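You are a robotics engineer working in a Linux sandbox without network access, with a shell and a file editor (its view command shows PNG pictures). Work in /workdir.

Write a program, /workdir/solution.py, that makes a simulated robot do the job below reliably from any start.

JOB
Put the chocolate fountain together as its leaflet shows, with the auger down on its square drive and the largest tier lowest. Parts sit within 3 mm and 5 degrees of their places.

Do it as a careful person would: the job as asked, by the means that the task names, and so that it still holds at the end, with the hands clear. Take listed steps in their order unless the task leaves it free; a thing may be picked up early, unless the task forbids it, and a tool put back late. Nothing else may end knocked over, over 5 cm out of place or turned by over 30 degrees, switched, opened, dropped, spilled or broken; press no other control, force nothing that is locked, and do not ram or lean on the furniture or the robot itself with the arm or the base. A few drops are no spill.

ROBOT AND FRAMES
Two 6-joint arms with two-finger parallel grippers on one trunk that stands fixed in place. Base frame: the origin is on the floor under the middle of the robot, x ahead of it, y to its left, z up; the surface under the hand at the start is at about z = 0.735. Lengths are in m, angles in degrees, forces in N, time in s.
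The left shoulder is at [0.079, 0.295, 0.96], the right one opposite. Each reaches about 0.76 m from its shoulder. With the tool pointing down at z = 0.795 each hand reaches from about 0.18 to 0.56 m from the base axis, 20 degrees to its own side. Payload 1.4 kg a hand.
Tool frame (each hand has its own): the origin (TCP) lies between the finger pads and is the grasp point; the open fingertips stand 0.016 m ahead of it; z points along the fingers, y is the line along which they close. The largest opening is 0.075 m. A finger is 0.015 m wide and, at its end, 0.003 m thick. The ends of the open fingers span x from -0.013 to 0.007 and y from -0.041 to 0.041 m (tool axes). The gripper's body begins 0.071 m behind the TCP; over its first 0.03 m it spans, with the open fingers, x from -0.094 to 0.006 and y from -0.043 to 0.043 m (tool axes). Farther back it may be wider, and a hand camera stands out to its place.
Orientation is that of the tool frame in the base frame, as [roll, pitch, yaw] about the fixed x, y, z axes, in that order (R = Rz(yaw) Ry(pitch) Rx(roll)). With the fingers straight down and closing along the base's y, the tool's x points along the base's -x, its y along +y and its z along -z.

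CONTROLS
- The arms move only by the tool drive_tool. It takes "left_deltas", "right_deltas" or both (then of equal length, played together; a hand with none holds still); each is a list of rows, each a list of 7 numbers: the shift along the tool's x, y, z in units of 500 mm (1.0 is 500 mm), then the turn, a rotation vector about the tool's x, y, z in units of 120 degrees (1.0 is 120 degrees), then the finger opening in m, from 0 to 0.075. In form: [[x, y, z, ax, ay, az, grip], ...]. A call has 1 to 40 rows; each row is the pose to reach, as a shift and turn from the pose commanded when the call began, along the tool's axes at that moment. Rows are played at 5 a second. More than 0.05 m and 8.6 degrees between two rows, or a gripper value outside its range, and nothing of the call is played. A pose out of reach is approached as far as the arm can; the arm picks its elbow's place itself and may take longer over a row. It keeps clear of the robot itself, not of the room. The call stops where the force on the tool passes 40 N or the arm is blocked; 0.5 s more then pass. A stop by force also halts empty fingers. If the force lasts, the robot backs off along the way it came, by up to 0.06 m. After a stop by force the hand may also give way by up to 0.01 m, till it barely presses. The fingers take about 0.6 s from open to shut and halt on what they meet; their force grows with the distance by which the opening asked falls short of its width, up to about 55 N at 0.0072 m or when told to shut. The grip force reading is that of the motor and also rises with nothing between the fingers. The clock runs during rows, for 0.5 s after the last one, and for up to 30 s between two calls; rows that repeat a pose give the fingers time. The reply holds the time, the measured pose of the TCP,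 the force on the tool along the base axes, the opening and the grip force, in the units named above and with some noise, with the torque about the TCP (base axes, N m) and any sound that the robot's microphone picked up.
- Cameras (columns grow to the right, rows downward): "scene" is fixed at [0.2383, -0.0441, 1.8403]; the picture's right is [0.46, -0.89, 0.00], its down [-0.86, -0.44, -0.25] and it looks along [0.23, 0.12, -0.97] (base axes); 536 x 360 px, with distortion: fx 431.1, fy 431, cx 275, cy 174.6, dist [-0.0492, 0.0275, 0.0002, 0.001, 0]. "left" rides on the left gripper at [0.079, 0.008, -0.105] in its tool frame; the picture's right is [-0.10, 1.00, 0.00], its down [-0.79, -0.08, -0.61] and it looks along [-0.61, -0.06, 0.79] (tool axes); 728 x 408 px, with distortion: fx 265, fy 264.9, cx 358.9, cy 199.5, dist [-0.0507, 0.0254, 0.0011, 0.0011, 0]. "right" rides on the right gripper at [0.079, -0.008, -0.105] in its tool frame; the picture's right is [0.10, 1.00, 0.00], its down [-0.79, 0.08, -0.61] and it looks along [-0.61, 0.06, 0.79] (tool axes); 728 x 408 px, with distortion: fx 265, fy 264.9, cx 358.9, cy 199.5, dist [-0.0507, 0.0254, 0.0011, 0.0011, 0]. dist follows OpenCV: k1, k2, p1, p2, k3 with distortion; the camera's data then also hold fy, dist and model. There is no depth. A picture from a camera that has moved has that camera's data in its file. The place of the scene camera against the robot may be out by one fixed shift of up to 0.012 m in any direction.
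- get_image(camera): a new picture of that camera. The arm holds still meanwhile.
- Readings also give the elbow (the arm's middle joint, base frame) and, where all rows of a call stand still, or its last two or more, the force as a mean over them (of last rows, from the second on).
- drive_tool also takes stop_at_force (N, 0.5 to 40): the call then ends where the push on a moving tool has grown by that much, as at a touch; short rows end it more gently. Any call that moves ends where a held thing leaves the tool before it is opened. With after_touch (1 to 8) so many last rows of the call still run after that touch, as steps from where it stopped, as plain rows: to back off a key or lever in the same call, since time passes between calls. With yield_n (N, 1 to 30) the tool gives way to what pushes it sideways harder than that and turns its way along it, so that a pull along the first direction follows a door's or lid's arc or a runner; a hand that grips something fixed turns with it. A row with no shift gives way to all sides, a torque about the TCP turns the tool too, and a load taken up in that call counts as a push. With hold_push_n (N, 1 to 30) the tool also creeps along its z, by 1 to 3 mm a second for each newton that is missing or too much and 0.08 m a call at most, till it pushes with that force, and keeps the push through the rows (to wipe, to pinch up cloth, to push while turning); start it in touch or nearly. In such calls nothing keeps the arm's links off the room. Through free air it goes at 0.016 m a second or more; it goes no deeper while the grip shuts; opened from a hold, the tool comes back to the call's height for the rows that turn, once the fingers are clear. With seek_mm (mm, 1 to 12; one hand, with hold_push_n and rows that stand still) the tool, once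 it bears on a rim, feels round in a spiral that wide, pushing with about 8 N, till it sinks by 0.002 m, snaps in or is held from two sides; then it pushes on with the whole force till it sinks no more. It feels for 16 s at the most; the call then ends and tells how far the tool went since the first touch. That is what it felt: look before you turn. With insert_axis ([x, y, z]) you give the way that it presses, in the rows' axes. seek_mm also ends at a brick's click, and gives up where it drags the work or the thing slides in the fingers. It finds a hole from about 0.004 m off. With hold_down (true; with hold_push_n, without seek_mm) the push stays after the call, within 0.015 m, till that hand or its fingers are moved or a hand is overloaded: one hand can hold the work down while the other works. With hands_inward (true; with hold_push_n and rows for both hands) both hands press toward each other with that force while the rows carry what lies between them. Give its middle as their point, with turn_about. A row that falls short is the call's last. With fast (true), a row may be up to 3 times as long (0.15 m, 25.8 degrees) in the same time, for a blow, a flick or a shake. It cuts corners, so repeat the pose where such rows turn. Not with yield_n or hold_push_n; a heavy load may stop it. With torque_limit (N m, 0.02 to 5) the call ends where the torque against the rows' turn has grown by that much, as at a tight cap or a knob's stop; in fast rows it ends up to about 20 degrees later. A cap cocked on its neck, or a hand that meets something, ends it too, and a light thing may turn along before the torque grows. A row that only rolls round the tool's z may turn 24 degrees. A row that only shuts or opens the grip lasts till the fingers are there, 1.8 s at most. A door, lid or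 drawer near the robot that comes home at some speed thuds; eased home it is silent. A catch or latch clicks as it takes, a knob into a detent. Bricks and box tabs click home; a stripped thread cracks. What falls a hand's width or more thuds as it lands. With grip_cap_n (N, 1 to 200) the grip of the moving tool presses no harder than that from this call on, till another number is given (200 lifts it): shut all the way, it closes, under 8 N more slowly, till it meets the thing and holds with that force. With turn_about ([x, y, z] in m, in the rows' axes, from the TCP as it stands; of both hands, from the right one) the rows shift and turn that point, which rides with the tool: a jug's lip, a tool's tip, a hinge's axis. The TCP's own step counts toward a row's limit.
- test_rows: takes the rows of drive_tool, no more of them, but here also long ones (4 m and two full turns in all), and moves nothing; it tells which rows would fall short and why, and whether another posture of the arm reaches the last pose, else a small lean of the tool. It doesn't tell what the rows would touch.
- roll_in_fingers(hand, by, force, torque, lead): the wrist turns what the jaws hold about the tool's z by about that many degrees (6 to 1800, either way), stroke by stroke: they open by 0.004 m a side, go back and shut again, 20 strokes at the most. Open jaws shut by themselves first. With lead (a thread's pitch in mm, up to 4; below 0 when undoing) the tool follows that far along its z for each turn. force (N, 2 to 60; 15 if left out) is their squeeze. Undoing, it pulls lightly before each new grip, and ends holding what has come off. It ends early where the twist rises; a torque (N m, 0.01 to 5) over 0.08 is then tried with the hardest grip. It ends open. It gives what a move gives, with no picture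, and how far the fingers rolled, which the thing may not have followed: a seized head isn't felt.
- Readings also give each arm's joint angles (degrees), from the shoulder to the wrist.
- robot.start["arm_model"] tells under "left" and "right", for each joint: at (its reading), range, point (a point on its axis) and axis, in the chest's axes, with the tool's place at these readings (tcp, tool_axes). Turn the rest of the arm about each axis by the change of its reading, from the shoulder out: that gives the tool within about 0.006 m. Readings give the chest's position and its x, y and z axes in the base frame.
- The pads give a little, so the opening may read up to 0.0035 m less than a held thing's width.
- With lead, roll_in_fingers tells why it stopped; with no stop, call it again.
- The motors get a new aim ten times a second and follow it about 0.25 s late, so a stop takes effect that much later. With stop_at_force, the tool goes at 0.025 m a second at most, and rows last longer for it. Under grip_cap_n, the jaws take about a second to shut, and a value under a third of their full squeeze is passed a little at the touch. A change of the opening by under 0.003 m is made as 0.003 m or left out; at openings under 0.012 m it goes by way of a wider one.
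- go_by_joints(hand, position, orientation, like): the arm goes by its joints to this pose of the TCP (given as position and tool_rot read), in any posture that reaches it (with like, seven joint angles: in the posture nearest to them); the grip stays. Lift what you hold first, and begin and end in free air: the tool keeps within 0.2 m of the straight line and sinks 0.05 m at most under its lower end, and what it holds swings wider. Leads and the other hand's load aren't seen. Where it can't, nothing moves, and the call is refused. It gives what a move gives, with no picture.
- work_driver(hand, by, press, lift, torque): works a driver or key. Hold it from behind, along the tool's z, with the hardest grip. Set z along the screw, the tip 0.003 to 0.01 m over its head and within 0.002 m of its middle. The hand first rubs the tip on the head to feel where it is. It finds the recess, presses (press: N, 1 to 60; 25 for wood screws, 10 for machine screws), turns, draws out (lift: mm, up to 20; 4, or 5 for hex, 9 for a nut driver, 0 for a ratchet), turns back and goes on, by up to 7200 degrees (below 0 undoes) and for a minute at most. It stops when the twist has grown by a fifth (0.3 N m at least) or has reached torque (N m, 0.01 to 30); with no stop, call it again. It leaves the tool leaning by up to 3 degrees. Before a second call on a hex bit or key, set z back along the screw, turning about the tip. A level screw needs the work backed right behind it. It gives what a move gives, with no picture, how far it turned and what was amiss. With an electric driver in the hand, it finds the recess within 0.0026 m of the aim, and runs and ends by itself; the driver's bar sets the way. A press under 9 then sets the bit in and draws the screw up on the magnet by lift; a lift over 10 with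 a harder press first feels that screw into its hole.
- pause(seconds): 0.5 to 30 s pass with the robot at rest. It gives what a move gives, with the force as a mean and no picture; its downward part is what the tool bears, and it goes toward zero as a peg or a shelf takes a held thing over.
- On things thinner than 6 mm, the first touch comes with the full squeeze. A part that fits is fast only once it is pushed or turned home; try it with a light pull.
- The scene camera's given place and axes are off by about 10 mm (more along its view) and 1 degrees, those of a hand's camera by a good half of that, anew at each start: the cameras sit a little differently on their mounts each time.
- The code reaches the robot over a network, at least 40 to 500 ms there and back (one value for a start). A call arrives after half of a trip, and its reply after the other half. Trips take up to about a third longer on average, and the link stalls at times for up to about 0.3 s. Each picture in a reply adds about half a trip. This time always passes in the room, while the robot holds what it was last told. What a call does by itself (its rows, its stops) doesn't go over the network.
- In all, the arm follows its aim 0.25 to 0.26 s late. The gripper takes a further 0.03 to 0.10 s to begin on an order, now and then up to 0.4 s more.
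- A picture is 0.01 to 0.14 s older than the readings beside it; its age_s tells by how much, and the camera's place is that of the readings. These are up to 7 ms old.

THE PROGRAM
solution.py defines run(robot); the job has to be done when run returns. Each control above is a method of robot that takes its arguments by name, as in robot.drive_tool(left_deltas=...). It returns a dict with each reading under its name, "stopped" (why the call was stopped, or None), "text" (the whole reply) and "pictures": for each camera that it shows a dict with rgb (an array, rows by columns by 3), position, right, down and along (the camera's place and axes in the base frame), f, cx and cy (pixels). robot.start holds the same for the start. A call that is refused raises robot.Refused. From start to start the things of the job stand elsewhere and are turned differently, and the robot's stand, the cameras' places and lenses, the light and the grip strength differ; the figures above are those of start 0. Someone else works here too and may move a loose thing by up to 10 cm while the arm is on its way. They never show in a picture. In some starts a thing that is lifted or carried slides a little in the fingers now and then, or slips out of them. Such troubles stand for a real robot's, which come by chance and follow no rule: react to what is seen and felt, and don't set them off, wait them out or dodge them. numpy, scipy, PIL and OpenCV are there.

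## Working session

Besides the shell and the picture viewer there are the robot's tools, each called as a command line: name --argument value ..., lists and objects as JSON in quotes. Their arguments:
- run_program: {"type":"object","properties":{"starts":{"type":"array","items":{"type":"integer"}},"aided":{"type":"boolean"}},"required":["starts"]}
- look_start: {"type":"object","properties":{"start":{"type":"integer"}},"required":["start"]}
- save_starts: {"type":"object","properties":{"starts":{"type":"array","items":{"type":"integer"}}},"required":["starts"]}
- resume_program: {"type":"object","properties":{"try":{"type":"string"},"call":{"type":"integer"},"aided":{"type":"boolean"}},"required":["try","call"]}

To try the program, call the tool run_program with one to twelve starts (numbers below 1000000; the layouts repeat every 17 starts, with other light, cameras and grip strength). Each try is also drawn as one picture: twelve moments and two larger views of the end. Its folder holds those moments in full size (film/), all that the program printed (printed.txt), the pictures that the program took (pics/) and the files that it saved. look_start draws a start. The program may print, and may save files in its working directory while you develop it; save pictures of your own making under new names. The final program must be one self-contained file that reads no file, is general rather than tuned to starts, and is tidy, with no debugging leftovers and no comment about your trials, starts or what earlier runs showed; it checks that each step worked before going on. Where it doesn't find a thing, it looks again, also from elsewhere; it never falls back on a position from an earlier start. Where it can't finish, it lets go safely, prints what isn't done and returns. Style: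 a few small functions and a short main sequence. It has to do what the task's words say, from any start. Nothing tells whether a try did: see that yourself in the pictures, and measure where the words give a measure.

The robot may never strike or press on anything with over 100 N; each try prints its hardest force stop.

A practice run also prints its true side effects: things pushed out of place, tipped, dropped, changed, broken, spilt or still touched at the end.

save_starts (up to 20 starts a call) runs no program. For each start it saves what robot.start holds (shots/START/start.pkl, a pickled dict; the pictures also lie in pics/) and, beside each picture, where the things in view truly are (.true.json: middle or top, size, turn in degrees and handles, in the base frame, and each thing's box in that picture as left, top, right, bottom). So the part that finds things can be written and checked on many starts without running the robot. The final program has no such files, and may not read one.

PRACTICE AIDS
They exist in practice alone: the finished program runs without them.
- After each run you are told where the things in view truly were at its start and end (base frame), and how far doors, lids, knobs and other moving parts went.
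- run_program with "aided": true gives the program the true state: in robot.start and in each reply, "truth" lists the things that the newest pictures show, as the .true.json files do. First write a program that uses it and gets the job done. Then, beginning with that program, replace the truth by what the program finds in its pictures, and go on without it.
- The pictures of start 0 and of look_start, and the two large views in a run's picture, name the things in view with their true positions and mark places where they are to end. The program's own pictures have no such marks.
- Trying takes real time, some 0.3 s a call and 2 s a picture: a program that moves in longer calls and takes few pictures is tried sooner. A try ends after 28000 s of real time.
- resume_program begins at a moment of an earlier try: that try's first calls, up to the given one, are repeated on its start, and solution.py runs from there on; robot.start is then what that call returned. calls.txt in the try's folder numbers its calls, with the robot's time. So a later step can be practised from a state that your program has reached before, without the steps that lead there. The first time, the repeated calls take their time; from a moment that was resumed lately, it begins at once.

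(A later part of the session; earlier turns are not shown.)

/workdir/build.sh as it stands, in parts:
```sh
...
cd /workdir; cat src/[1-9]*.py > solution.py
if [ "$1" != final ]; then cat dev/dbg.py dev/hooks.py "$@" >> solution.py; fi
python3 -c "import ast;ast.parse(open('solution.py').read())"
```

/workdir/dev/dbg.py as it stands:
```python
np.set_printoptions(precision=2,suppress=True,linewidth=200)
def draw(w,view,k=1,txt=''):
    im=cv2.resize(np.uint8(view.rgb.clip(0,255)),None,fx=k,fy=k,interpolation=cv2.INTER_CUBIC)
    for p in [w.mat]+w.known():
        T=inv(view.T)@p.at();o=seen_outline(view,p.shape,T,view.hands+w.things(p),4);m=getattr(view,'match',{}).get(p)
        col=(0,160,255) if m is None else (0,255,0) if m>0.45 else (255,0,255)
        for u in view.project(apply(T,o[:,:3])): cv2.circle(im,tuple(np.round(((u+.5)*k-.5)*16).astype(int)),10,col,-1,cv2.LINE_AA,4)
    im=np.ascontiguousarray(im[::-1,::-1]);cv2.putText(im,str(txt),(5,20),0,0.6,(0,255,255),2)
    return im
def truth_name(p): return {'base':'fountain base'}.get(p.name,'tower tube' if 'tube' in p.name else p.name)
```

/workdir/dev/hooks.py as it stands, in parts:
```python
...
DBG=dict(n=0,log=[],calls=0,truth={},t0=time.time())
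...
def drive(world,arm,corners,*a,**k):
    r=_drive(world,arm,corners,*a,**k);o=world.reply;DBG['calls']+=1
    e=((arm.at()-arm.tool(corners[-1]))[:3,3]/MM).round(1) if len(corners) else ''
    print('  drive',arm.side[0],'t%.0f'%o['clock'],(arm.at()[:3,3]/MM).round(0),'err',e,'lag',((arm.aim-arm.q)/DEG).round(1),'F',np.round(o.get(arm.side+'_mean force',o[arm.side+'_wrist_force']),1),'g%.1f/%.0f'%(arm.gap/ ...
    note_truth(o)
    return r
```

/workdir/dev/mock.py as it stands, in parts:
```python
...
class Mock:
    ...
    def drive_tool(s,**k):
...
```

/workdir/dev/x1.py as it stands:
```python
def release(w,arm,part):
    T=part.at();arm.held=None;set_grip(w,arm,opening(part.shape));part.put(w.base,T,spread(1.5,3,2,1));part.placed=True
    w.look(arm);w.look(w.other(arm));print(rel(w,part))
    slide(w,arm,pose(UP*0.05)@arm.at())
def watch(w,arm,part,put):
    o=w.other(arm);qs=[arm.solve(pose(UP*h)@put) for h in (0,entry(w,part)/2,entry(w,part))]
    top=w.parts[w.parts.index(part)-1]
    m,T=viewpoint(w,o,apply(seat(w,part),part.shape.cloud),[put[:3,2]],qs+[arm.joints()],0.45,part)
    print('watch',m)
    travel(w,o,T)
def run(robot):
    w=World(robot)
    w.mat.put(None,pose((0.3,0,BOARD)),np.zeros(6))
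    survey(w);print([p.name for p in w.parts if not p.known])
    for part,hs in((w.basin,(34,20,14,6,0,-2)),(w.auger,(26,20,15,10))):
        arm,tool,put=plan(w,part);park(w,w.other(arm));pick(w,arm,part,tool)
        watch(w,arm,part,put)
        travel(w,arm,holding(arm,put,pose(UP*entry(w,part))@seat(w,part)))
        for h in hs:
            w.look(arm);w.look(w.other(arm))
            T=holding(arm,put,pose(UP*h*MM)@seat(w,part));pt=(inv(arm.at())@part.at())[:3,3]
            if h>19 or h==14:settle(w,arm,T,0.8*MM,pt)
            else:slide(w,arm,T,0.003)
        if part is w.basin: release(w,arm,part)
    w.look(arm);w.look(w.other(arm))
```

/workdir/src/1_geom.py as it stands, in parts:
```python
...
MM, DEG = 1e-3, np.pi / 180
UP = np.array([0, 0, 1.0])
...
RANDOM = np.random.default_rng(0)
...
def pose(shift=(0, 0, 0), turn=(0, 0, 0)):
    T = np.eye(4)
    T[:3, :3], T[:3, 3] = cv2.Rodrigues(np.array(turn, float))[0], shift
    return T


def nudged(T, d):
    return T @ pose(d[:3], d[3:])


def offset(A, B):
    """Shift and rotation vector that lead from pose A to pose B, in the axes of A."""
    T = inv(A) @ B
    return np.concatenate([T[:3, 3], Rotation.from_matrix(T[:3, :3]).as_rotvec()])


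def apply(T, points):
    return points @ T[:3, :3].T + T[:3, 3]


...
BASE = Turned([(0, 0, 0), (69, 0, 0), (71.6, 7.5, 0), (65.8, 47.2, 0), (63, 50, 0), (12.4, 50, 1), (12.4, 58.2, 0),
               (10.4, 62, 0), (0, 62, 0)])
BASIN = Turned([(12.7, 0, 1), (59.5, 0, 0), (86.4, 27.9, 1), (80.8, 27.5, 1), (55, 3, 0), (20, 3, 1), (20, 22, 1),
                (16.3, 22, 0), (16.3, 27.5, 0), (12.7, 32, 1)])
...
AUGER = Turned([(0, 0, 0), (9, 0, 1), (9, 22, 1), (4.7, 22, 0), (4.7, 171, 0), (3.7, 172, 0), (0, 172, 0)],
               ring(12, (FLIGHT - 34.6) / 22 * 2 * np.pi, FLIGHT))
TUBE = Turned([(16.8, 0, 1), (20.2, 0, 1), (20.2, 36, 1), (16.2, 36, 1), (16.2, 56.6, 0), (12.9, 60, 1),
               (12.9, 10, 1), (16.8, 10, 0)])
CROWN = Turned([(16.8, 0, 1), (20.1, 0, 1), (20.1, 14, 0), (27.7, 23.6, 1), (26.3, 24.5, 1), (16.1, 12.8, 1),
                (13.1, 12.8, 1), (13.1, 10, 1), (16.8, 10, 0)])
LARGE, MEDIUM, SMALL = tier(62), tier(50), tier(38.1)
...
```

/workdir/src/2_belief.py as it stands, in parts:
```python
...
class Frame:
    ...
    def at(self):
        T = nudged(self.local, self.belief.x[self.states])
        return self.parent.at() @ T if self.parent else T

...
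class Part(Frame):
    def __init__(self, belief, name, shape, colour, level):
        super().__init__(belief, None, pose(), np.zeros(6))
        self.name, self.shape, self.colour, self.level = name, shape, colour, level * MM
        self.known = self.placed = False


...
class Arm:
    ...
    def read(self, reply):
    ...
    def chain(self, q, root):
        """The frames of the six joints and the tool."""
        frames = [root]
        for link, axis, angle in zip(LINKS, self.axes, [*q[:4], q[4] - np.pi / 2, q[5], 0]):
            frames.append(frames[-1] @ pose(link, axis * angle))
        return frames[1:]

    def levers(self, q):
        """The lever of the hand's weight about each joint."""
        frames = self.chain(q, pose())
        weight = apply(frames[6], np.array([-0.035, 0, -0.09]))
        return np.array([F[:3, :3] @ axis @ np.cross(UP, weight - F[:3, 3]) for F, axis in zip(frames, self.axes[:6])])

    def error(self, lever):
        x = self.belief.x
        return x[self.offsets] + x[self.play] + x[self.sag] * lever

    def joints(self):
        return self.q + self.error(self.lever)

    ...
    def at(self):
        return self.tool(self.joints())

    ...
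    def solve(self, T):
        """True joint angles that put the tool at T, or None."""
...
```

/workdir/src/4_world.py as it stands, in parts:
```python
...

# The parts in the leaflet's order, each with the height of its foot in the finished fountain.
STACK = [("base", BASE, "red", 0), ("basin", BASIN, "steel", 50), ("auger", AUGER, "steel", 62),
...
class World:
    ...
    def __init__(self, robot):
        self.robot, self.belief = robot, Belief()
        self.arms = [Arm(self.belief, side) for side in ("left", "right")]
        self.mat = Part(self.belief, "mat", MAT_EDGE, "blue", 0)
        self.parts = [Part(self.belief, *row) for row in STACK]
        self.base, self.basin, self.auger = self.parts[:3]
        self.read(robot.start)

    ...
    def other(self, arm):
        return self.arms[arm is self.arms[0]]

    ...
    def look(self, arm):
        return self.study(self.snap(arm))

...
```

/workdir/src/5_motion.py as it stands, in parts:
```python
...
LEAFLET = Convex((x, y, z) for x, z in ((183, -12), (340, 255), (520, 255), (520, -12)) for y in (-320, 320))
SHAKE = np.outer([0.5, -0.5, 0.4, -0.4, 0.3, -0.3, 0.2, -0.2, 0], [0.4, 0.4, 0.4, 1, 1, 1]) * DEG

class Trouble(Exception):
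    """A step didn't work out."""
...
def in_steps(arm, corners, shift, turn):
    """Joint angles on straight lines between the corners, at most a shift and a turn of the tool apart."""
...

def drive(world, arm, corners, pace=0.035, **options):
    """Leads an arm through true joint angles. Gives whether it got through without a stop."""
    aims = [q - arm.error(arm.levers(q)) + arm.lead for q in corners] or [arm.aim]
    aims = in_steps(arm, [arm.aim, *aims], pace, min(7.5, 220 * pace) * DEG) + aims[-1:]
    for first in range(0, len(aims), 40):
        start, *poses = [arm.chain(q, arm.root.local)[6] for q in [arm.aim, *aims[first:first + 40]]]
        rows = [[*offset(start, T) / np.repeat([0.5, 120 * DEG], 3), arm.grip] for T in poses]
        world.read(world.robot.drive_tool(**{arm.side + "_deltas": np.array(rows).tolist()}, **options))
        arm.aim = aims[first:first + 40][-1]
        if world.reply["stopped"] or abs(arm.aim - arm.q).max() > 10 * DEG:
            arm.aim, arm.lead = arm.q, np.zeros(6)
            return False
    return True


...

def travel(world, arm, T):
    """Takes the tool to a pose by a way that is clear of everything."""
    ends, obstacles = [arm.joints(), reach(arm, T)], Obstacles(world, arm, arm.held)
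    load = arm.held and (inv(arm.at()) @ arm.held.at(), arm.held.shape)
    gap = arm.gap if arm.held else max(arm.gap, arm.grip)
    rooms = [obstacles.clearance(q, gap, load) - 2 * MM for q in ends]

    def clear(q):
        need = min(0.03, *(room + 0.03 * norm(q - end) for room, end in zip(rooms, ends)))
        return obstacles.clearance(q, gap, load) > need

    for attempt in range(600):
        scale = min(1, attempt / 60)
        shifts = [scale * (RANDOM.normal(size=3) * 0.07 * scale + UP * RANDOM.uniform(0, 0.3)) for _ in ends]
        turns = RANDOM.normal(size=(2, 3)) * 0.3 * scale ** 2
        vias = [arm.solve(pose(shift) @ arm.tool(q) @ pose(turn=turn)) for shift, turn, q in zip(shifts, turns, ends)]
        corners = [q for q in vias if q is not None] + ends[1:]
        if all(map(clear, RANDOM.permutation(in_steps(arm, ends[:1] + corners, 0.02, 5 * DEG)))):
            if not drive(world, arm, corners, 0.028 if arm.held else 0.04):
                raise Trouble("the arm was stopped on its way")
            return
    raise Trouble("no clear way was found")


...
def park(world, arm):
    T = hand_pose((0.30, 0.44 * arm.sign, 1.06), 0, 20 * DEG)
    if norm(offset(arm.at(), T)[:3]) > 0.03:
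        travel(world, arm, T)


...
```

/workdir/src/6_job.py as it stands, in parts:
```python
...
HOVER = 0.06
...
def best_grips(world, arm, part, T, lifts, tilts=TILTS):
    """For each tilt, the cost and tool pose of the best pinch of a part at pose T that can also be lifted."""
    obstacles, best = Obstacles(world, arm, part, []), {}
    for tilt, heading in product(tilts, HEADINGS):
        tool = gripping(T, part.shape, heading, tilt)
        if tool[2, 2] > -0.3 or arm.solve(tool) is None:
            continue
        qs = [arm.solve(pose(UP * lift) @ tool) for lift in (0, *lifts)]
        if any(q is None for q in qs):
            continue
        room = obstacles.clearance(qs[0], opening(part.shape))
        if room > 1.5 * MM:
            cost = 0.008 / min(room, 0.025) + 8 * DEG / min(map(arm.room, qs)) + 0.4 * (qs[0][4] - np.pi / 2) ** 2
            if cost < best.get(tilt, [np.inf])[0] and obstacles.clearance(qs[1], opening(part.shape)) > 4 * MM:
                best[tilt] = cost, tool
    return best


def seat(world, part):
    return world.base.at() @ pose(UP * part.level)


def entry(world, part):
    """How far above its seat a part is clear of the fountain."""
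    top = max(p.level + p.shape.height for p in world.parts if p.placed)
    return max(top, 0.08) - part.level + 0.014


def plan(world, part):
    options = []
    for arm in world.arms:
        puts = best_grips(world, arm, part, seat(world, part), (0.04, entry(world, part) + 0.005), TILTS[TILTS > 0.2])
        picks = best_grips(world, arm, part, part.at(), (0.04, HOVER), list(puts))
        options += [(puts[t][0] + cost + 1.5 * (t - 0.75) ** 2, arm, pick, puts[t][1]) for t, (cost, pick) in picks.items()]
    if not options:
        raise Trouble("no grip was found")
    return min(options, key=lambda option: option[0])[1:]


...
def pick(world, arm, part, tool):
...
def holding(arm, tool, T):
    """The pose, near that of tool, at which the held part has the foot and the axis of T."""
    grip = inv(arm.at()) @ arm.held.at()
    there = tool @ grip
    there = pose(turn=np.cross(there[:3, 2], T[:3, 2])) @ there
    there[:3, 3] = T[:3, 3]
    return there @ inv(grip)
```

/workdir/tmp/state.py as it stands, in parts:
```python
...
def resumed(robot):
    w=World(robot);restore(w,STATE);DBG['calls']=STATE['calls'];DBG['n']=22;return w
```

```bash
cd /workdir; python3 - <<'E'
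s=open('src/5_motion.py').read()
a=s.index('def drive');b=s.index('def travel')
s=s[:a]+'''def drive(world, arm, corners, pace=0.035):
    """Leads an arm through true joint angles. Gives whether it got through without a stop."""
    droop = (arm.held.weight if arm.held else 0) / STIFFNESS
    aims = [q - arm.error(arm.levers(q)) - droop * arm.levers(q) + arm.lead for q in corners] or [arm.aim]
    aims = in_steps(arm, [arm.aim, *aims], pace, min(7.5, 220 * pace) * DEG)
    for first in range(0, len(aims), 40):
        start, *poses = [arm.chain(q, arm.root.local)[6] for q in [arm.aim, *aims[first:first + 40]]]
        rows = [[*offset(start, T) / np.repeat([0.5, 120 * DEG], 3), arm.grip] for T in poses]
        world.read(world.robot.drive_tool(**{arm.side + "_deltas": np.array(rows).tolist()}))
        arm.aim = aims[first:first + 40][-1]
        if world.reply["stopped"] or abs(arm.aim - arm.q).max() > 10 * DEG:
            arm.aim, arm.lead = arm.q, np.zeros(6)
            return False
    return True


def reach(arm, T):
    q = arm.solve(T)
    if q is None:
        raise Trouble("a pose is out of reach")
    return q


def slide(world, arm, T, start=None, pace=0.01, shake=0.0):
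    """Moves the tool along a straight line; a fading shake near the end frees the joints from friction."""
    start = arm.at() if start is None else start
    way = offset(start, T)
    shares = np.linspace(0, 1, int(norm(way[:3]) / pace) + 2)[1:]
    line = np.array([reach(arm, nudged(start, share * way)) for share in [*shares, *[1] * (len(SHAKE) - len(shares))]])
    line[-len(SHAKE):] += shake * SHAKE
    if not drive(world, arm, line):
        raise Trouble("the hand met something")
    return line[-1] - arm.joints()


def settle(world, arm, T, within, point=np.zeros(3), tries=4):
    """Brings a point of the tool to its place at pose T, learning how far the command has to lead."""
    for _ in range(tries):
        near = norm(offset(arm.at(), T)[:3]) < 0.02
        miss = slide(world, arm, T, T if near else None, shake=1.0)
        arm.lead = np.clip(arm.lead + 0.4 * near * miss, -DEG, DEG)
        if norm((apply(T, point) - apply(arm.at(), point)) * (1, 1, 0.6)) < within:
            break


'''+s[b:]
s=s.replace('SHAKE = np.outer([0.5, -0.5, 0.4, -0.4, 0.3, -0.3, 0.2, -0.2, 0]','STIFFNESS = np.array([80, 80, 80, 10, 10, 10])\nSHAKE = np.outer([0.6, -0.6, 0.5, -0.5, 0.4, -0.3, 0.2, 0]')
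open('src/5_motion.py','w').write(s)
s=open('src/2_belief.py').read()
s=s.replace('colour, level):','colour, level, weight):').replace('self.colour, self.level = name, shape, colour, level * MM','self.colour, self.level, self.weight = name, shape, colour, level * MM, weight')
open('src/2_belief.py','w').write(s)
s=open('src/4_world.py').read()
a=s.index('# The parts in');b=s.index('HOLDER')
s=s[:a]+'''# The parts in the leaflet's order, each with the height of its foot in the fountain (mm) and its weight.
STACK = [("base", BASE, "red", 0, 0), ("basin", BASIN, "steel", 50, 1.6), ("auger", AUGER, "steel", 62, 0.3),
         ("lower tube", TUBE, "brown", 72, 0.3), ("large tier", LARGE, "steel", 90, 0.7),
         ("middle tube", TUBE, "brown", 122, 0.3), ("medium tier", MEDIUM, "steel", 140, 0.5),
         ("upper tube", TUBE, "brown", 172, 0.3), ("small tier", SMALL, "steel", 190, 0.4),
         ("crown", CROWN, "gold", 222, 0.3)]
'''+s[b:]
s=s.replace('"blue", 0)','"blue", 0, 0)')
open('src/4_world.py','w').write(s)
s=open('src/6_job.py').read()
s=s.replace('''            if cost < best.get(tilt, [np.inf])[0]''','''            kind = tilt, round(heading / DEG) % 90 * (part.shape is AUGER)
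            if cost < best.get(kind, [np.inf])[0]''').replace('best[tilt] = cost, tool','best[kind] = cost, tool')
s=s.replace('(0.04, HOVER), list(puts))','(0.04, HOVER), {tilt for tilt, _ in puts})').replace('[(puts[t][0] + cost + 1.5 * (t - 0.75) ** 2, arm, pick, puts[t][1]) for t, (cost, pick) in picks.items()]','[(puts[k][0] + picks[k][0] + 1.5 * (k[0] - 0.75) ** 2, arm, picks[k][1], puts[k][1]) for k in picks if k in puts]')
s+='''def lower(world, arm, tool, eyes):
    """Lowers the held part onto its seat. Where it catches, it is lifted a little and aimed anew."""
    part = arm.held

    def height():
        return (part.at() - seat(world, part))[2, 3]

    def aimed(level):
        return holding(arm, tool, pose(aside + UP * level) @ seat(world, part))

    level = height()
    for attempt in range(8):
        aside = RANDOM.normal(size=3) * (1, 1, 0) * min(attempt * 0.3, 1) * MM
        for eye in eyes:
            world.look(eye)
        settle(world, arm, aimed(level), 1 * MM, (inv(arm.at()) @ part.at())[:3, 3])
        while height() - level < 6 * MM:
            level -= 5 * MM
            slide(world, arm, aimed(level), aimed(level + 5 * MM), 0.6 * MM, 0.8)
        if height() < 2.5 * MM:
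            return
        level = height() + 4 * MM
    raise Trouble("it doesn't go down")


'''
s=s.replace('''    there[:3, 3] = T[:3, 3]
''','''    there[:3, 3] = T[:3, 3]
    if arm.held.shape is AUGER:
        there = there @ pose(turn=UP * ((offset(there, T)[5] + np.pi / 4) % (np.pi / 2) - np.pi / 4))
''')
open('src/6_job.py','w').write(s)
s=open('dev/hooks.py').read()
s=s.replace("'t%.0f'%o['clock']","'t%.0f/%.0f'%(o['clock'],time.time()-DBG['t0'])").replace(",'lag',((arm.aim-arm.q)/DEG).round(1),'F',np.round(o.get(arm.side+'_mean force',o[arm.side+'_wrist_force']),1)",",'F',np.round(o[arm.side+'_wrist_force']).astype(int)").replace("(arm.at()[:3,3]/MM).round(0)","(arm.at()[:3,3]/MM).round().astype(int)")
open('dev/hooks.py','w').write(s)
s=open('dev/x1.py').read()
s=s[:s.index('def run')]+'''def run(robot):
    w=resumed(robot);arm=w.arms[0];arm.lead*=0
    lower(w,arm,arm.at(),w.arms);release(w,arm,w.basin)
    for part in w.parts[2:]:
        arm,tool,put=plan(w,part);print('PLAN',part.name,arm.side,np.degrees(np.arccos(-put[2,2])));park(w,w.other(arm));pick(w,arm,part,tool)
        watch(w,arm,part,put)
        travel(w,arm,holding(arm,put,pose(UP*entry(w,part))@seat(w,part)))
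        lower(w,arm,put,w.arms);release(w,arm,part)
'''
open('dev/x3.py','w').write(s)
E
./build.sh tmp/state.py dev/x3.py
```

```text
(no output)
```

resume_program --try "009_start11" --call 55 --aided true

```text
start 11: the program crashed; ended at 533 s after 195 calls; force stops 0; side effects: none; picture: runs/011_start11/film.png
truly, at the start (base frame, m): fountain base middle [0.435, 0.025, 0.787], turned -90.0 degrees; tower tube middle [0.365, 0.244, 0.777], turned -118.0 degrees; basin middle [0.415, 0.415, 0.761], turned -5.0 degrees; tower tube middle [0.281, 0.098, 0.777], turned 112.0 degrees; auger middle [0.465, 0.15, 0.833], turned -90.0 degrees; medium tier middle [0.476, -0.279, 0.763], turned 103.0 degrees; large tier middle [0.328, -0.333, 0.763], turned 169.0 degrees; tower tube middle [0.289, 0.279, 0.777], turned 84.0 degrees; crown middle [0.411, -0.119, 0.759], turned 14.0 degrees; small tier middle [0.265, -0.033, 0.763], turned -164.0 degrees; fountain board middle [0.375, 0.025, 0.753], turned -90.0 degrees; fountain leaflet middle [0.673, 0.019, 0.868], turned -92.0 degrees
truly, at the end (base frame, m): fountain base middle [0.435, 0.025, 0.787], turned -90.0 degrees; tower tube middle [0.436, 0.026, 0.849], turned -155.0 degrees; basin middle [0.436, 0.025, 0.813], turned -35.0 degrees; tower tube middle [0.281, 0.098, 0.777], turned 112.0 degrees; auger middle [0.435, 0.025, 0.895], turned -90.0 degrees; medium tier middle [0.476, -0.279, 0.763], turned 103.0 degrees; large tier middle [0.436, 0.026, 0.853], turned 159.0 degrees; tower tube middle [0.289, 0.279, 0.777], turned 84.0 degrees; crown middle [0.411, -0.119, 0.759], turned 14.0 degrees; small tier middle [0.265, -0.033, 0.763], turned -164.0 degrees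; fountain board middle [0.375, 0.025, 0.753], turned -90.0 degrees; fountain leaflet middle [0.673, 0.019, 0.868], turned -92.0 degrees
 TRUTH large tier (0.435, 0.024, 0.875) 3 0 [0.855, 0.894]
  drive r t516/857 [436  20 887] err [1.2 1.  3.9] F [ 0  0 -1] g41.4/53 large tier@[ 0.4  0.7 16.6] t[-0.2 -0.5]  
      TRUTH tower tube (0.435, 0.026, 0.849) 0 0 [0.819, 0.879]
      TRUTH large tier (0.436, 0.026, 0.87) 3 0 [0.85, 0.89]
  drive r t518/867 [436  18 883] err [ 1.4 -0.2  4.2] F [ 0 -1 -1] g41.4/53 large tier@[ 0.8 -0.4 11.9] t[-0.4 -0.4]  
      TRUTH large tier (0.435, 0.025, 0.865) 3 0 [0.845, 0.885]
  drive r t520/877 [435  19 877] err [0.3 0.5 4.1] F [-1  0 -1] g41.4/53 large tier@[-0.5  0.2  6.8] t[-0.1 -0.3]  
      TRUTH large tier (0.435, 0.025, 0.86) 3 0 [0.84, 0.88]
  drive r t523/887 [435  19 872] err [0.8 0.3 3.7] F [-1  0  0] g41.4/53 large tier@[0.1 0.  1.3] t[-0.3 -0.3]  
      TRUTH large tier (0.435, 0.025, 0.854) 3 0 [0.834, 0.874]
  drive r t525/898 [437  21 871] err [2.4 1.9 8.1] F [-1 -2  1] g41.4/53 large tier@[2.  1.8 0.9] t[-0.7 -0.8]  
      TRUTH tower tube (0.437, 0.026, 0.849) 1 0 [0.819, 0.879]
      TRUTH large tier (0.437, 0.026, 0.854) 2 0 [0.835, 0.872]
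  drive r t526/901 [438  20 872] err  F [0 0 0] g70.2/0   
      TRUTH tower tube (0.436, 0.026, 0.849) 0 0 [0.819, 0.879]
      TRUTH large tier (0.436, 0.026, 0.853) 0 0 [0.837, 0.869]
    look 56 r c247 mat:97 basi:66 auge:30 lowe:78 larg:88 d [-1.   0.  -0.9]
    look 57 l c248 mat:92 basi:73 auge:34 larg:68 smal:61 crow:69 d [-0.  -0.  -0.1]
large tier@[ 1.2  0.6 -0.4] t[-0.2 -0.4]
  drive r t529/907 [437  22 920] err [ 0.   1.6 -0.9] F [0 0 0] g70.2/0   
PLAN middle tube right 52.42791785171917
  drive l t533/912 [ 302  437 1061] err [ 1.8 -2.9  0.9] F [ 0 -1  0] g37.8/0   
Traceback (most recent call last):
  File "solution.py", line 1026, in run
    arm,tool,put=plan(w,part);print('PLAN',part.name,arm.side,np.degrees(np.arccos(-put[2,2])));park(w,w.other(arm));pick(w,arm,part,tool)
                                                                                                                     ~~~~^^^^^^^^^^^^^^^^^
  File "solution.py", line 899, in pick
    travel(world, arm, pose(UP * HOVER) @ tool)
    ~~~~~~^^^^^^^^^^^^^^^^^^^^^^^^^^^^^^^^^^^^^
  File "solution.py", line 775, in travel
    raise Trouble("no clear way was found")
<run_path>.Trouble: no clear way was found
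```

```bash
cd /workdir && ls && cat build.sh && wc -l src/* dev/* && cat src/1_geom.py src/2_belief.py
```

```text
build.sh
dev
pics
runs
shots
solution.py
src
start0
tmp
#!/bin/bash
cd /workdir; cat src/[1-9]*.py > solution.py
if [ "$1" != final ]; then cat dev/dbg.py dev/hooks.py "$@" >> solution.py; fi
python3 -c "import ast;ast.parse(open('solution.py').read())"
  172 src/1_geom.py
  165 src/2_belief.py
  178 src/3_vision.py
  147 src/4_world.py
  152 src/5_motion.py
  133 src/6_job.py
   54 dev/ba.py
   36 dev/ba2.py
   47 dev/ba3.py
   59 dev/base.py
   10 dev/dbg.py
   21 dev/e1.py
   27 dev/e2.py
   33 dev/e3.py
   25 dev/e4.py
    8 dev/e5.py
   50 dev/hooks.py
   10 dev/kin.py
    6 dev/mkresume.py
   33 dev/mock.py
    7 dev/ov.py
   10 dev/shapes.py
   12 dev/show.py
   36 dev/t1.py
   27 dev/t2.py
   81 dev/vis.py
   25 dev/x1.py
   22 dev/x2.py
   18 dev/x3.py
 1604 total
"""Puts the chocolate fountain together with two arms, guided by the hand cameras.

A Kalman filter holds the errors of both arms and cameras and the poses of all parts. Every
picture updates it by fitting the known outlines to the edges that the picture shows.
"""
from itertools import product

import cv2
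import numpy as np
from numpy.linalg import inv, norm
from scipy.linalg import block_diag
from scipy.spatial import ConvexHull
from scipy.spatial.transform import Rotation

MM, DEG = 1e-3, np.pi / 180
UP = np.array([0, 0, 1.0])
TABLE, BOARD = 0.735, 0.747
MAT = np.array([0.1566, 0.3717])
OPEN = 0.075
RANDOM = np.random.default_rng(0)


# ---------------------------------------------------------------- geometry

def pose(shift=(0, 0, 0), turn=(0, 0, 0)):
    T = np.eye(4)
    T[:3, :3], T[:3, 3] = cv2.Rodrigues(np.array(turn, float))[0], shift
    return T


def nudged(T, d):
    return T @ pose(d[:3], d[3:])


def offset(A, B):
    """Shift and rotation vector that lead from pose A to pose B, in the axes of A."""
    T = inv(A) @ B
    return np.concatenate([T[:3, 3], Rotation.from_matrix(T[:3, :3]).as_rotvec()])


def apply(T, points):
    return points @ T[:3, :3].T + T[:3, 3]


def unit(v):
    return v / (norm(v, axis=-1, keepdims=True) + 1e-12)


def spread(xy, z, tilt, yaw):
    """Standard deviations of a pose, from mm and degrees."""
    return np.array([xy * MM, xy * MM, z * MM, tilt * DEG, tilt * DEG, yaw * DEG])


def ring(radius, angle, height):
    return np.column_stack(np.broadcast_arrays(radius * np.cos(angle), radius * np.sin(angle), height))


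def along(line, step):
    """Evenly spaced points on a polyline, each with its direction (rows of six)."""
    run = np.r_[0, np.cumsum(norm(np.diff(line, axis=0), axis=1))]
    at = np.arange(step / 2, run[-1], step)
    i = np.searchsorted(run, at) - 1
    way = unit(line[i + 1] - line[i])
    return np.c_[line[i] + way * (at - run[i])[:, None], way]


class Convex:
    """The convex hull of some corners (mm)."""

    def __init__(self, corners):
        self.corners = np.array(list(corners)) * MM
        hull = ConvexHull(self.corners)
        self.planes = np.unique(hull.equations.round(5), axis=0)
        self.cloud = np.vstack([self.corners] + [along(self.corners[s], 0.04)[:, :3] for s in hull.simplices])

    def heights(self, points):
        return points @ self.planes[:, :3].T + self.planes[:, 3]

    def distance(self, T, points):
        """About the least distance to some points, which T takes into the hull's frame."""
        planes = self.planes @ T
        return (planes[:, :3] @ points.T + planes[:, 3:]).max(0).min()

    def hides(self, eye, points):
        start, end = self.heights(eye) - 1.5 * MM, self.heights(points) - 1.5 * MM
        t = start / (start - end + 1e-12)
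        return np.where(start > end, t, 0).max(1, initial=0) < np.where(start < end, t, 1).min(1, initial=1)


def box(*spans):
    return Convex(product(*spans))


class Lines:
    """A shape that is known by some polylines (mm)."""

    def __init__(self, *lines):
        self.lines = [np.array(line) * MM for line in lines]

    def outline(self, eye, step):
        return np.vstack([np.zeros((0, 6))] + [along(line, step) for line in self.lines])


class Turned(Lines):
    """A solid of revolution; its corners are (radius, height, is sharp) in mm, outside first."""

    def __init__(self, corners, *lines):
        super().__init__(*lines)
        corners = np.array(corners, float)
        self.at, self.sharp = corners[:, :2] * MM, corners[:, 2] > 0
        self.run = np.roll(self.at, -1, 0) - self.at
        self.radius, self.height = self.at.max(0)
        rings = np.vstack([self.at, along(self.at, 0.012)[:, :2]])
        self.cloud = np.vstack([ring(r, np.arange(0, 2 * np.pi, 0.008 / (r + 0.001)), z) for r, z in rings]
                               + [super().outline(None, 0.006)[:, :3]])
        self.hull = Convex(np.vstack([ring(max(self.radius, 0.012), np.arange(12) * np.pi / 6, z)
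                                      for z in (0, self.height)]) / MM)

    def hides(self, eye, points):
        """Whether the solid cuts the line of sight to each point."""
        ray, (r, z), (dr, dz) = eye - points, self.at.T, self.run.T + 1e-6
        r0, r1 = r + dr / dz * (points[:, 2:] - z), dr / dz * ray[:, 2:]
        a = (ray[:, :2] ** 2).sum(1)[:, None] - r1 * r1 + 1e-15
        b = (ray[:, :2] * points[:, :2]).sum(1)[:, None] - r0 * r1
        disc = b * b - a * ((points[:, :2] ** 2).sum(1)[:, None] - r0 * r0)
        t = (np.multiply.outer([-1, 1], np.sqrt(abs(disc))) - b) / a
        u = (points[:, 2:] + t * ray[:, 2:] - z) / dz
        return ((disc > 0) & (t * norm(ray, axis=1)[:, None] > 1.5 * MM) & (t < 1) & (u >= 0) & (u <= 1)).any((0, 2))

    def outline(self, eye, step):
        """The rims and silhouettes that are seen from eye."""
        far, bearing = np.hypot(*eye[:2]), np.arctan2(eye[1], eye[0])
        normal = unit(self.run[:, ::-1] * [1, -1])
        level = normal[:, 0] * self.at[:, 0] - normal[:, 1] * (eye[2] - self.at[:, 1])
        found = [super().outline(eye, step)]
        for i, ((r, z), (dr, dz)) in enumerate(zip(self.at, self.run)):
            t = np.linspace(0, 2 * np.pi, int(2 * np.pi * r / step), endpoint=False)
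            before, after = (normal[j, 0] * far * np.cos(t - bearing) > level[j] for j in (i - 1, i))
            t = t[before | after if self.sharp[i] else before != after]
            found.append(np.c_[ring(r, t, z), ring(1, t + np.pi / 2, 0)])
            if abs(level[i]) < abs(normal[i, 0] * far):
                for t in bearing + np.array([-1, 1]) * np.arccos(level[i] / (normal[i, 0] * far)):
                    found.append(along(ring(np.array([r, r + dr]), t, [z, z + dz]), step))
        found = np.vstack(found)
        return found[~self.hides(eye, found[:, :3])]


def tier(r):
    d = r - 22
    return Turned([(r - 2, 0, 0), (r, 0.5, 1), (r - 0.12 * d, 8.5, 0), (r - 0.3 * d, 13.2, 0), (r - 0.6 * d, 16.6, 0),
                   (21, 18.5, 1), (21, 32, 1), (16.7, 32, 1), (16.7, 18.2, 1), (r - 0.4 * d, 11, 0)])


SQUARE = np.array([(1, 1, 1), (-1, 1, 1), (-1, -1, 1), (1, -1, 1), (1, 1, 1)])
BASE = Turned([(0, 0, 0), (69, 0, 0), (71.6, 7.5, 0), (65.8, 47.2, 0), (63, 50, 0), (12.4, 50, 1), (12.4, 58.2, 0),
               (10.4, 62, 0), (0, 62, 0)])
BASIN = Turned([(12.7, 0, 1), (59.5, 0, 0), (86.4, 27.9, 1), (80.8, 27.5, 1), (55, 3, 0), (20, 3, 1), (20, 22, 1),
                (16.3, 22, 0), (16.3, 27.5, 0), (12.7, 32, 1)])
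FLIGHT = np.arange(30, 150, 0.7)
AUGER = Turned([(0, 0, 0), (9, 0, 1), (9, 22, 1), (4.7, 22, 0), (4.7, 171, 0), (3.7, 172, 0), (0, 172, 0)],
               ring(12, (FLIGHT - 34.6) / 22 * 2 * np.pi, FLIGHT))
TUBE = Turned([(16.8, 0, 1), (20.2, 0, 1), (20.2, 36, 1), (16.2, 36, 1), (16.2, 56.6, 0), (12.9, 60, 1),
               (12.9, 10, 1), (16.8, 10, 0)])
CROWN = Turned([(16.8, 0, 1), (20.1, 0, 1), (20.1, 14, 0), (27.7, 23.6, 1), (26.3, 24.5, 1), (16.1, 12.8, 1),
                (13.1, 12.8, 1), (13.1, 10, 1), (16.8, 10, 0)])
LARGE, MEDIUM, SMALL = tier(62), tier(50), tier(38.1)
MAT_EDGE = Lines(SQUARE * np.r_[MAT / MM, 0])
FINGER_EDGE = np.array([(-33.3, 0.8, -17.9), (-7.1, 0, 13.9), (4.8, 0.1, 14.9), (5.5, 2.6, 14.6), (5.2, 7.5, -11.8),
                        (5.4, 18.7, -39.3)])
OPEN_FINGERS = Lines(*((FINGER_EDGE + (0, 37.5, 0)) * (1, side, 1) for side in (1, -1)))


# ---------------------------------------------------------------- what is known

class Belief:
    """Kalman filter over the small errors of all frames."""

    def __init__(self):
        self.x, self.P = np.zeros(0), np.zeros((0, 0))

    def add(self, sd):
        self.x, self.P = np.r_[self.x, 0 * sd], block_diag(self.P, np.diag(sd ** 2))
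        return np.arange(len(self.x) - len(sd), len(self.x))

    def blur(self, states, sd, keep=1.0):
        keep = np.broadcast_to(keep, len(states))
        self.x[states] *= keep
        self.P[states] *= keep[:, None]
        self.P[:, states] *= keep
        self.P[states, states] += sd ** 2

    def between(self, a, b):
        """The pose of frame b in frame a, and its derivative by the states."""
        T, H = inv(a.at()) @ b.at(), np.zeros((6, len(self.x)))
        for i in a.depends() ^ b.depends():
            self.x[i] += 1e-6
            D = inv(a.at() @ T) @ b.at()
            self.x[i] -= 1e-6
            H[:, i] = D[[0, 1, 2, 2, 0, 1], [3, 3, 3, 1, 2, 0]] / 1e-6
        return T, H

    def learn(self, a, b, seen, info, pull):
        """Takes in that b was seen from a at a pose, with the fit's curvature and slope there."""
        before = self.x.copy()
        for _ in range(4):
            T, H = self.between(a, b)
            gain = self.P @ H.T @ inv(np.eye(6) + info @ H @ self.P @ H.T)
            step = before + gain @ (info @ (offset(T, seen) + H @ (self.x - before)) + pull) - self.x
            self.x += step
            if abs(step).max() < 0.01:
                break
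        self.P -= gain @ info @ H @ self.P
        self.P = (self.P + self.P.T) / 2


class Frame:
    """A pose in a parent frame (None for the room), with six states for its error."""

    def __init__(self, belief, parent, local, sd):
        self.belief, self.parent, self.local, self.states = belief, parent, local, belief.add(sd)

    def at(self):
        T = nudged(self.local, self.belief.x[self.states])
        return self.parent.at() @ T if self.parent else T

    def depends(self):
        return set(self.states) | (self.parent.depends() if self.parent else set())

    def put(self, parent, T, sd):
        self.parent, self.local = parent, inv(parent.at()) @ T if parent else T
        self.belief.blur(self.states, sd, 0.0)


class Part(Frame):
    def __init__(self, belief, name, shape, colour, level, weight):
        super().__init__(belief, None, pose(), np.zeros(6))
        self.name, self.shape, self.colour, self.level, self.weight = name, shape, colour, level * MM, weight
        self.known = self.placed = False


LINKS = np.array([(0, 0, 0), (20, 0, 0), (0, 0, 264), (-60, 0, 245), (0, 0, 74), (0, 0, 166.1), (44.2, 0, 0)]) * MM
LIMITS = np.array([(-148, 173), (-88, 118), (26, 175), (-88, 88), (2, 178), (-118, 118)]) * DEG
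MOUNTS = {"left": pose((0.0785, 0.0078, -0.1048), (-0.4965, -0.5473, 1.6018)),
          "right": pose((0.0793, -0.0081, -0.1045), (-0.5336, -0.4836, 1.4155))}
FINGER = [np.array([(-7, 0, 14), (-7, 2.6, 14), (5.5, 0, 15), (5.5, 2.6, 15),
                    (-30, 0, -14), (-30, 8, -14), (5.5, 0, -14), (5.5, 8, -14)]),
          np.array([(-30, 0, -14), (-30, 8, -14), (5.5, 0, -14), (5.5, 8, -14), (5.5, 19, -39), (5.5, 24, -62),
                    (-88, 0, -66), (-88, 24, -66), *product((-90, 5.5), (0, 24), (-74,))])]
FINGERS = [(side, Convex(piece * (1, side, 1))) for piece in FINGER for side in (1, -1)]
LIMBS = [(6, box((-94, 6), (-46, 46), (-100, -71))), (6, box((-92, 6), (-46, 46), (-71, -59))),
         (4, box((-33, 33), (-33, 33), (-33, 66))),
         (3, box((-95, 32), (-42, 42), (-32, 104))), (2, box((-90, 10), (-38, 38), (-35, 245))),
         (1, box((-45, 45), (-50, 50), (0, 300)))]
CAMERA = box((-14, 14), (-14, 14), (-27, -2))


class Arm:
    """An arm's true pose: its joint readings plus learnt offsets, sag and play."""

    def __init__(self, belief, side):
        self.belief, self.side, self.sign = belief, side, 1 if side == "left" else -1
        self.axes = np.array([(0, 0, -self.sign), *[(0, 1, 0)] * 3, (-self.sign, 0, 0), (0, 0, -self.sign), (0, 0, 0)])
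        self.root = Frame(belief, None, pose((0.06, 0.3 * self.sign, 0.96)), spread(10, 10, 1.2, 1))
        self.offsets = belief.add(np.array([1, 1, 1, 4, 4, 4]) * DEG)
        self.sag = belief.add(np.array([0, 2, 2, 5, 7, 7]) * DEG)
        self.play = belief.add(np.zeros(6))
        self.camera = Frame(belief, self, MOUNTS[side], spread(7, 7, 0.4, 0.4))
        self.q, self.gap, self.held = np.zeros(6), OPEN, None
        self.aim, self.lead, self.grip = None, np.zeros(6), OPEN

    def read(self, reply):
        q = np.delete(reply[self.side + "_joint angles"], 2) * DEG
        moved = np.maximum(abs(q - self.q) / DEG - 0.11, 0)
        keep = np.exp(-moved / [0.4, 20, 20, 20, 20, 20] - moved.max() / 60 - 0.03)
        self.belief.blur(self.play, np.sqrt(1 - keep ** 2) * [0.12, 0.08, 0.08, 0.2, 0.2, 0.2] * DEG, keep)
        self.q, self.gap, self.lever = q, reply[self.side + "_finger_gap"], self.levers(q)
        if self.aim is None:
            self.aim = q

    def chain(self, q, root):
        """The frames of the six joints and the tool."""
        frames = [root]
        for link, axis, angle in zip(LINKS, self.axes, [*q[:4], q[4] - np.pi / 2, q[5], 0]):
            frames.append(frames[-1] @ pose(link, axis * angle))
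        return frames[1:]

    def levers(self, q):
        """The lever of the hand's weight about each joint."""
        frames = self.chain(q, pose())
        weight = apply(frames[6], np.array([-0.035, 0, -0.09]))
        return np.array([F[:3, :3] @ axis @ np.cross(UP, weight - F[:3, 3]) for F, axis in zip(frames, self.axes[:6])])

    def error(self, lever):
        x = self.belief.x
        return x[self.offsets] + x[self.play] + x[self.sag] * lever

    def joints(self):
        return self.q + self.error(self.lever)

    def tool(self, q):
        return self.chain(q, self.root.at())[6]

    def at(self):
        return self.tool(self.joints())

    def depends(self):
        return {*self.offsets, *self.sag, *self.play, *self.root.states}

    def solve(self, T):
        """True joint angles that put the tool at T, or None."""
        T = inv(self.root.at()) @ T
        wrist, x, z = apply(T, -LINKS[5] - LINKS[6]), T[:3, 0], T[:3, 2]
        out = unit(wrist * (1, 1, 0))
        pitch = np.arctan2(z @ out, z[2]) % (2 * np.pi)
        r, h = wrist @ out - 0.02 - 0.074 * np.sin(pitch), wrist[2] - 0.074 * np.cos(pitch)
        upper, fore = norm(LINKS[2:4], axis=1)
        bend = np.arccos(np.clip((r * r + h * h - upper ** 2 - fore ** 2) / (2 * upper * fore), -1, 1))
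        shoulder = np.arctan2(r, h) - np.arctan2(fore * np.sin(bend), upper + fore * np.cos(bend))
        elbow = bend + np.arctan2(60, 245)
        flat = np.cos(pitch) * out - np.sin(pitch) * UP
        q = np.array([-self.sign * np.arctan2(out[1], out[0]), shoulder, elbow, pitch - shoulder - elbow,
                      np.pi / 2 + self.sign * np.arcsin(np.clip(z[1] * out[0] - z[0] * out[1], -1, 1)),
                      -self.sign * np.arctan2(-flat @ T[:3, 1], flat @ x)])
        return q if self.room(q) > 2 * DEG else None

    def room(self, q):
        """How far the nearest joint is from its limit."""
        q = q - self.belief.x[self.offsets]
        return min((q - LIMITS[:, 0]).min(), (LIMITS[:, 1] - q).min())

    def bodies(self, q, gap):
        """(pose, shape) of the fingertips, the rest of the fingers, the camera and the limbs."""
        frames = self.chain(q, self.root.at())
        return ([(frames[6] @ pose((0, side * gap / 2, 0)), shape) for side, shape in FINGERS]
                + [(frames[6] @ self.camera.local, CAMERA)] + [(frames[i], shape) for i, shape in LIMBS])
```

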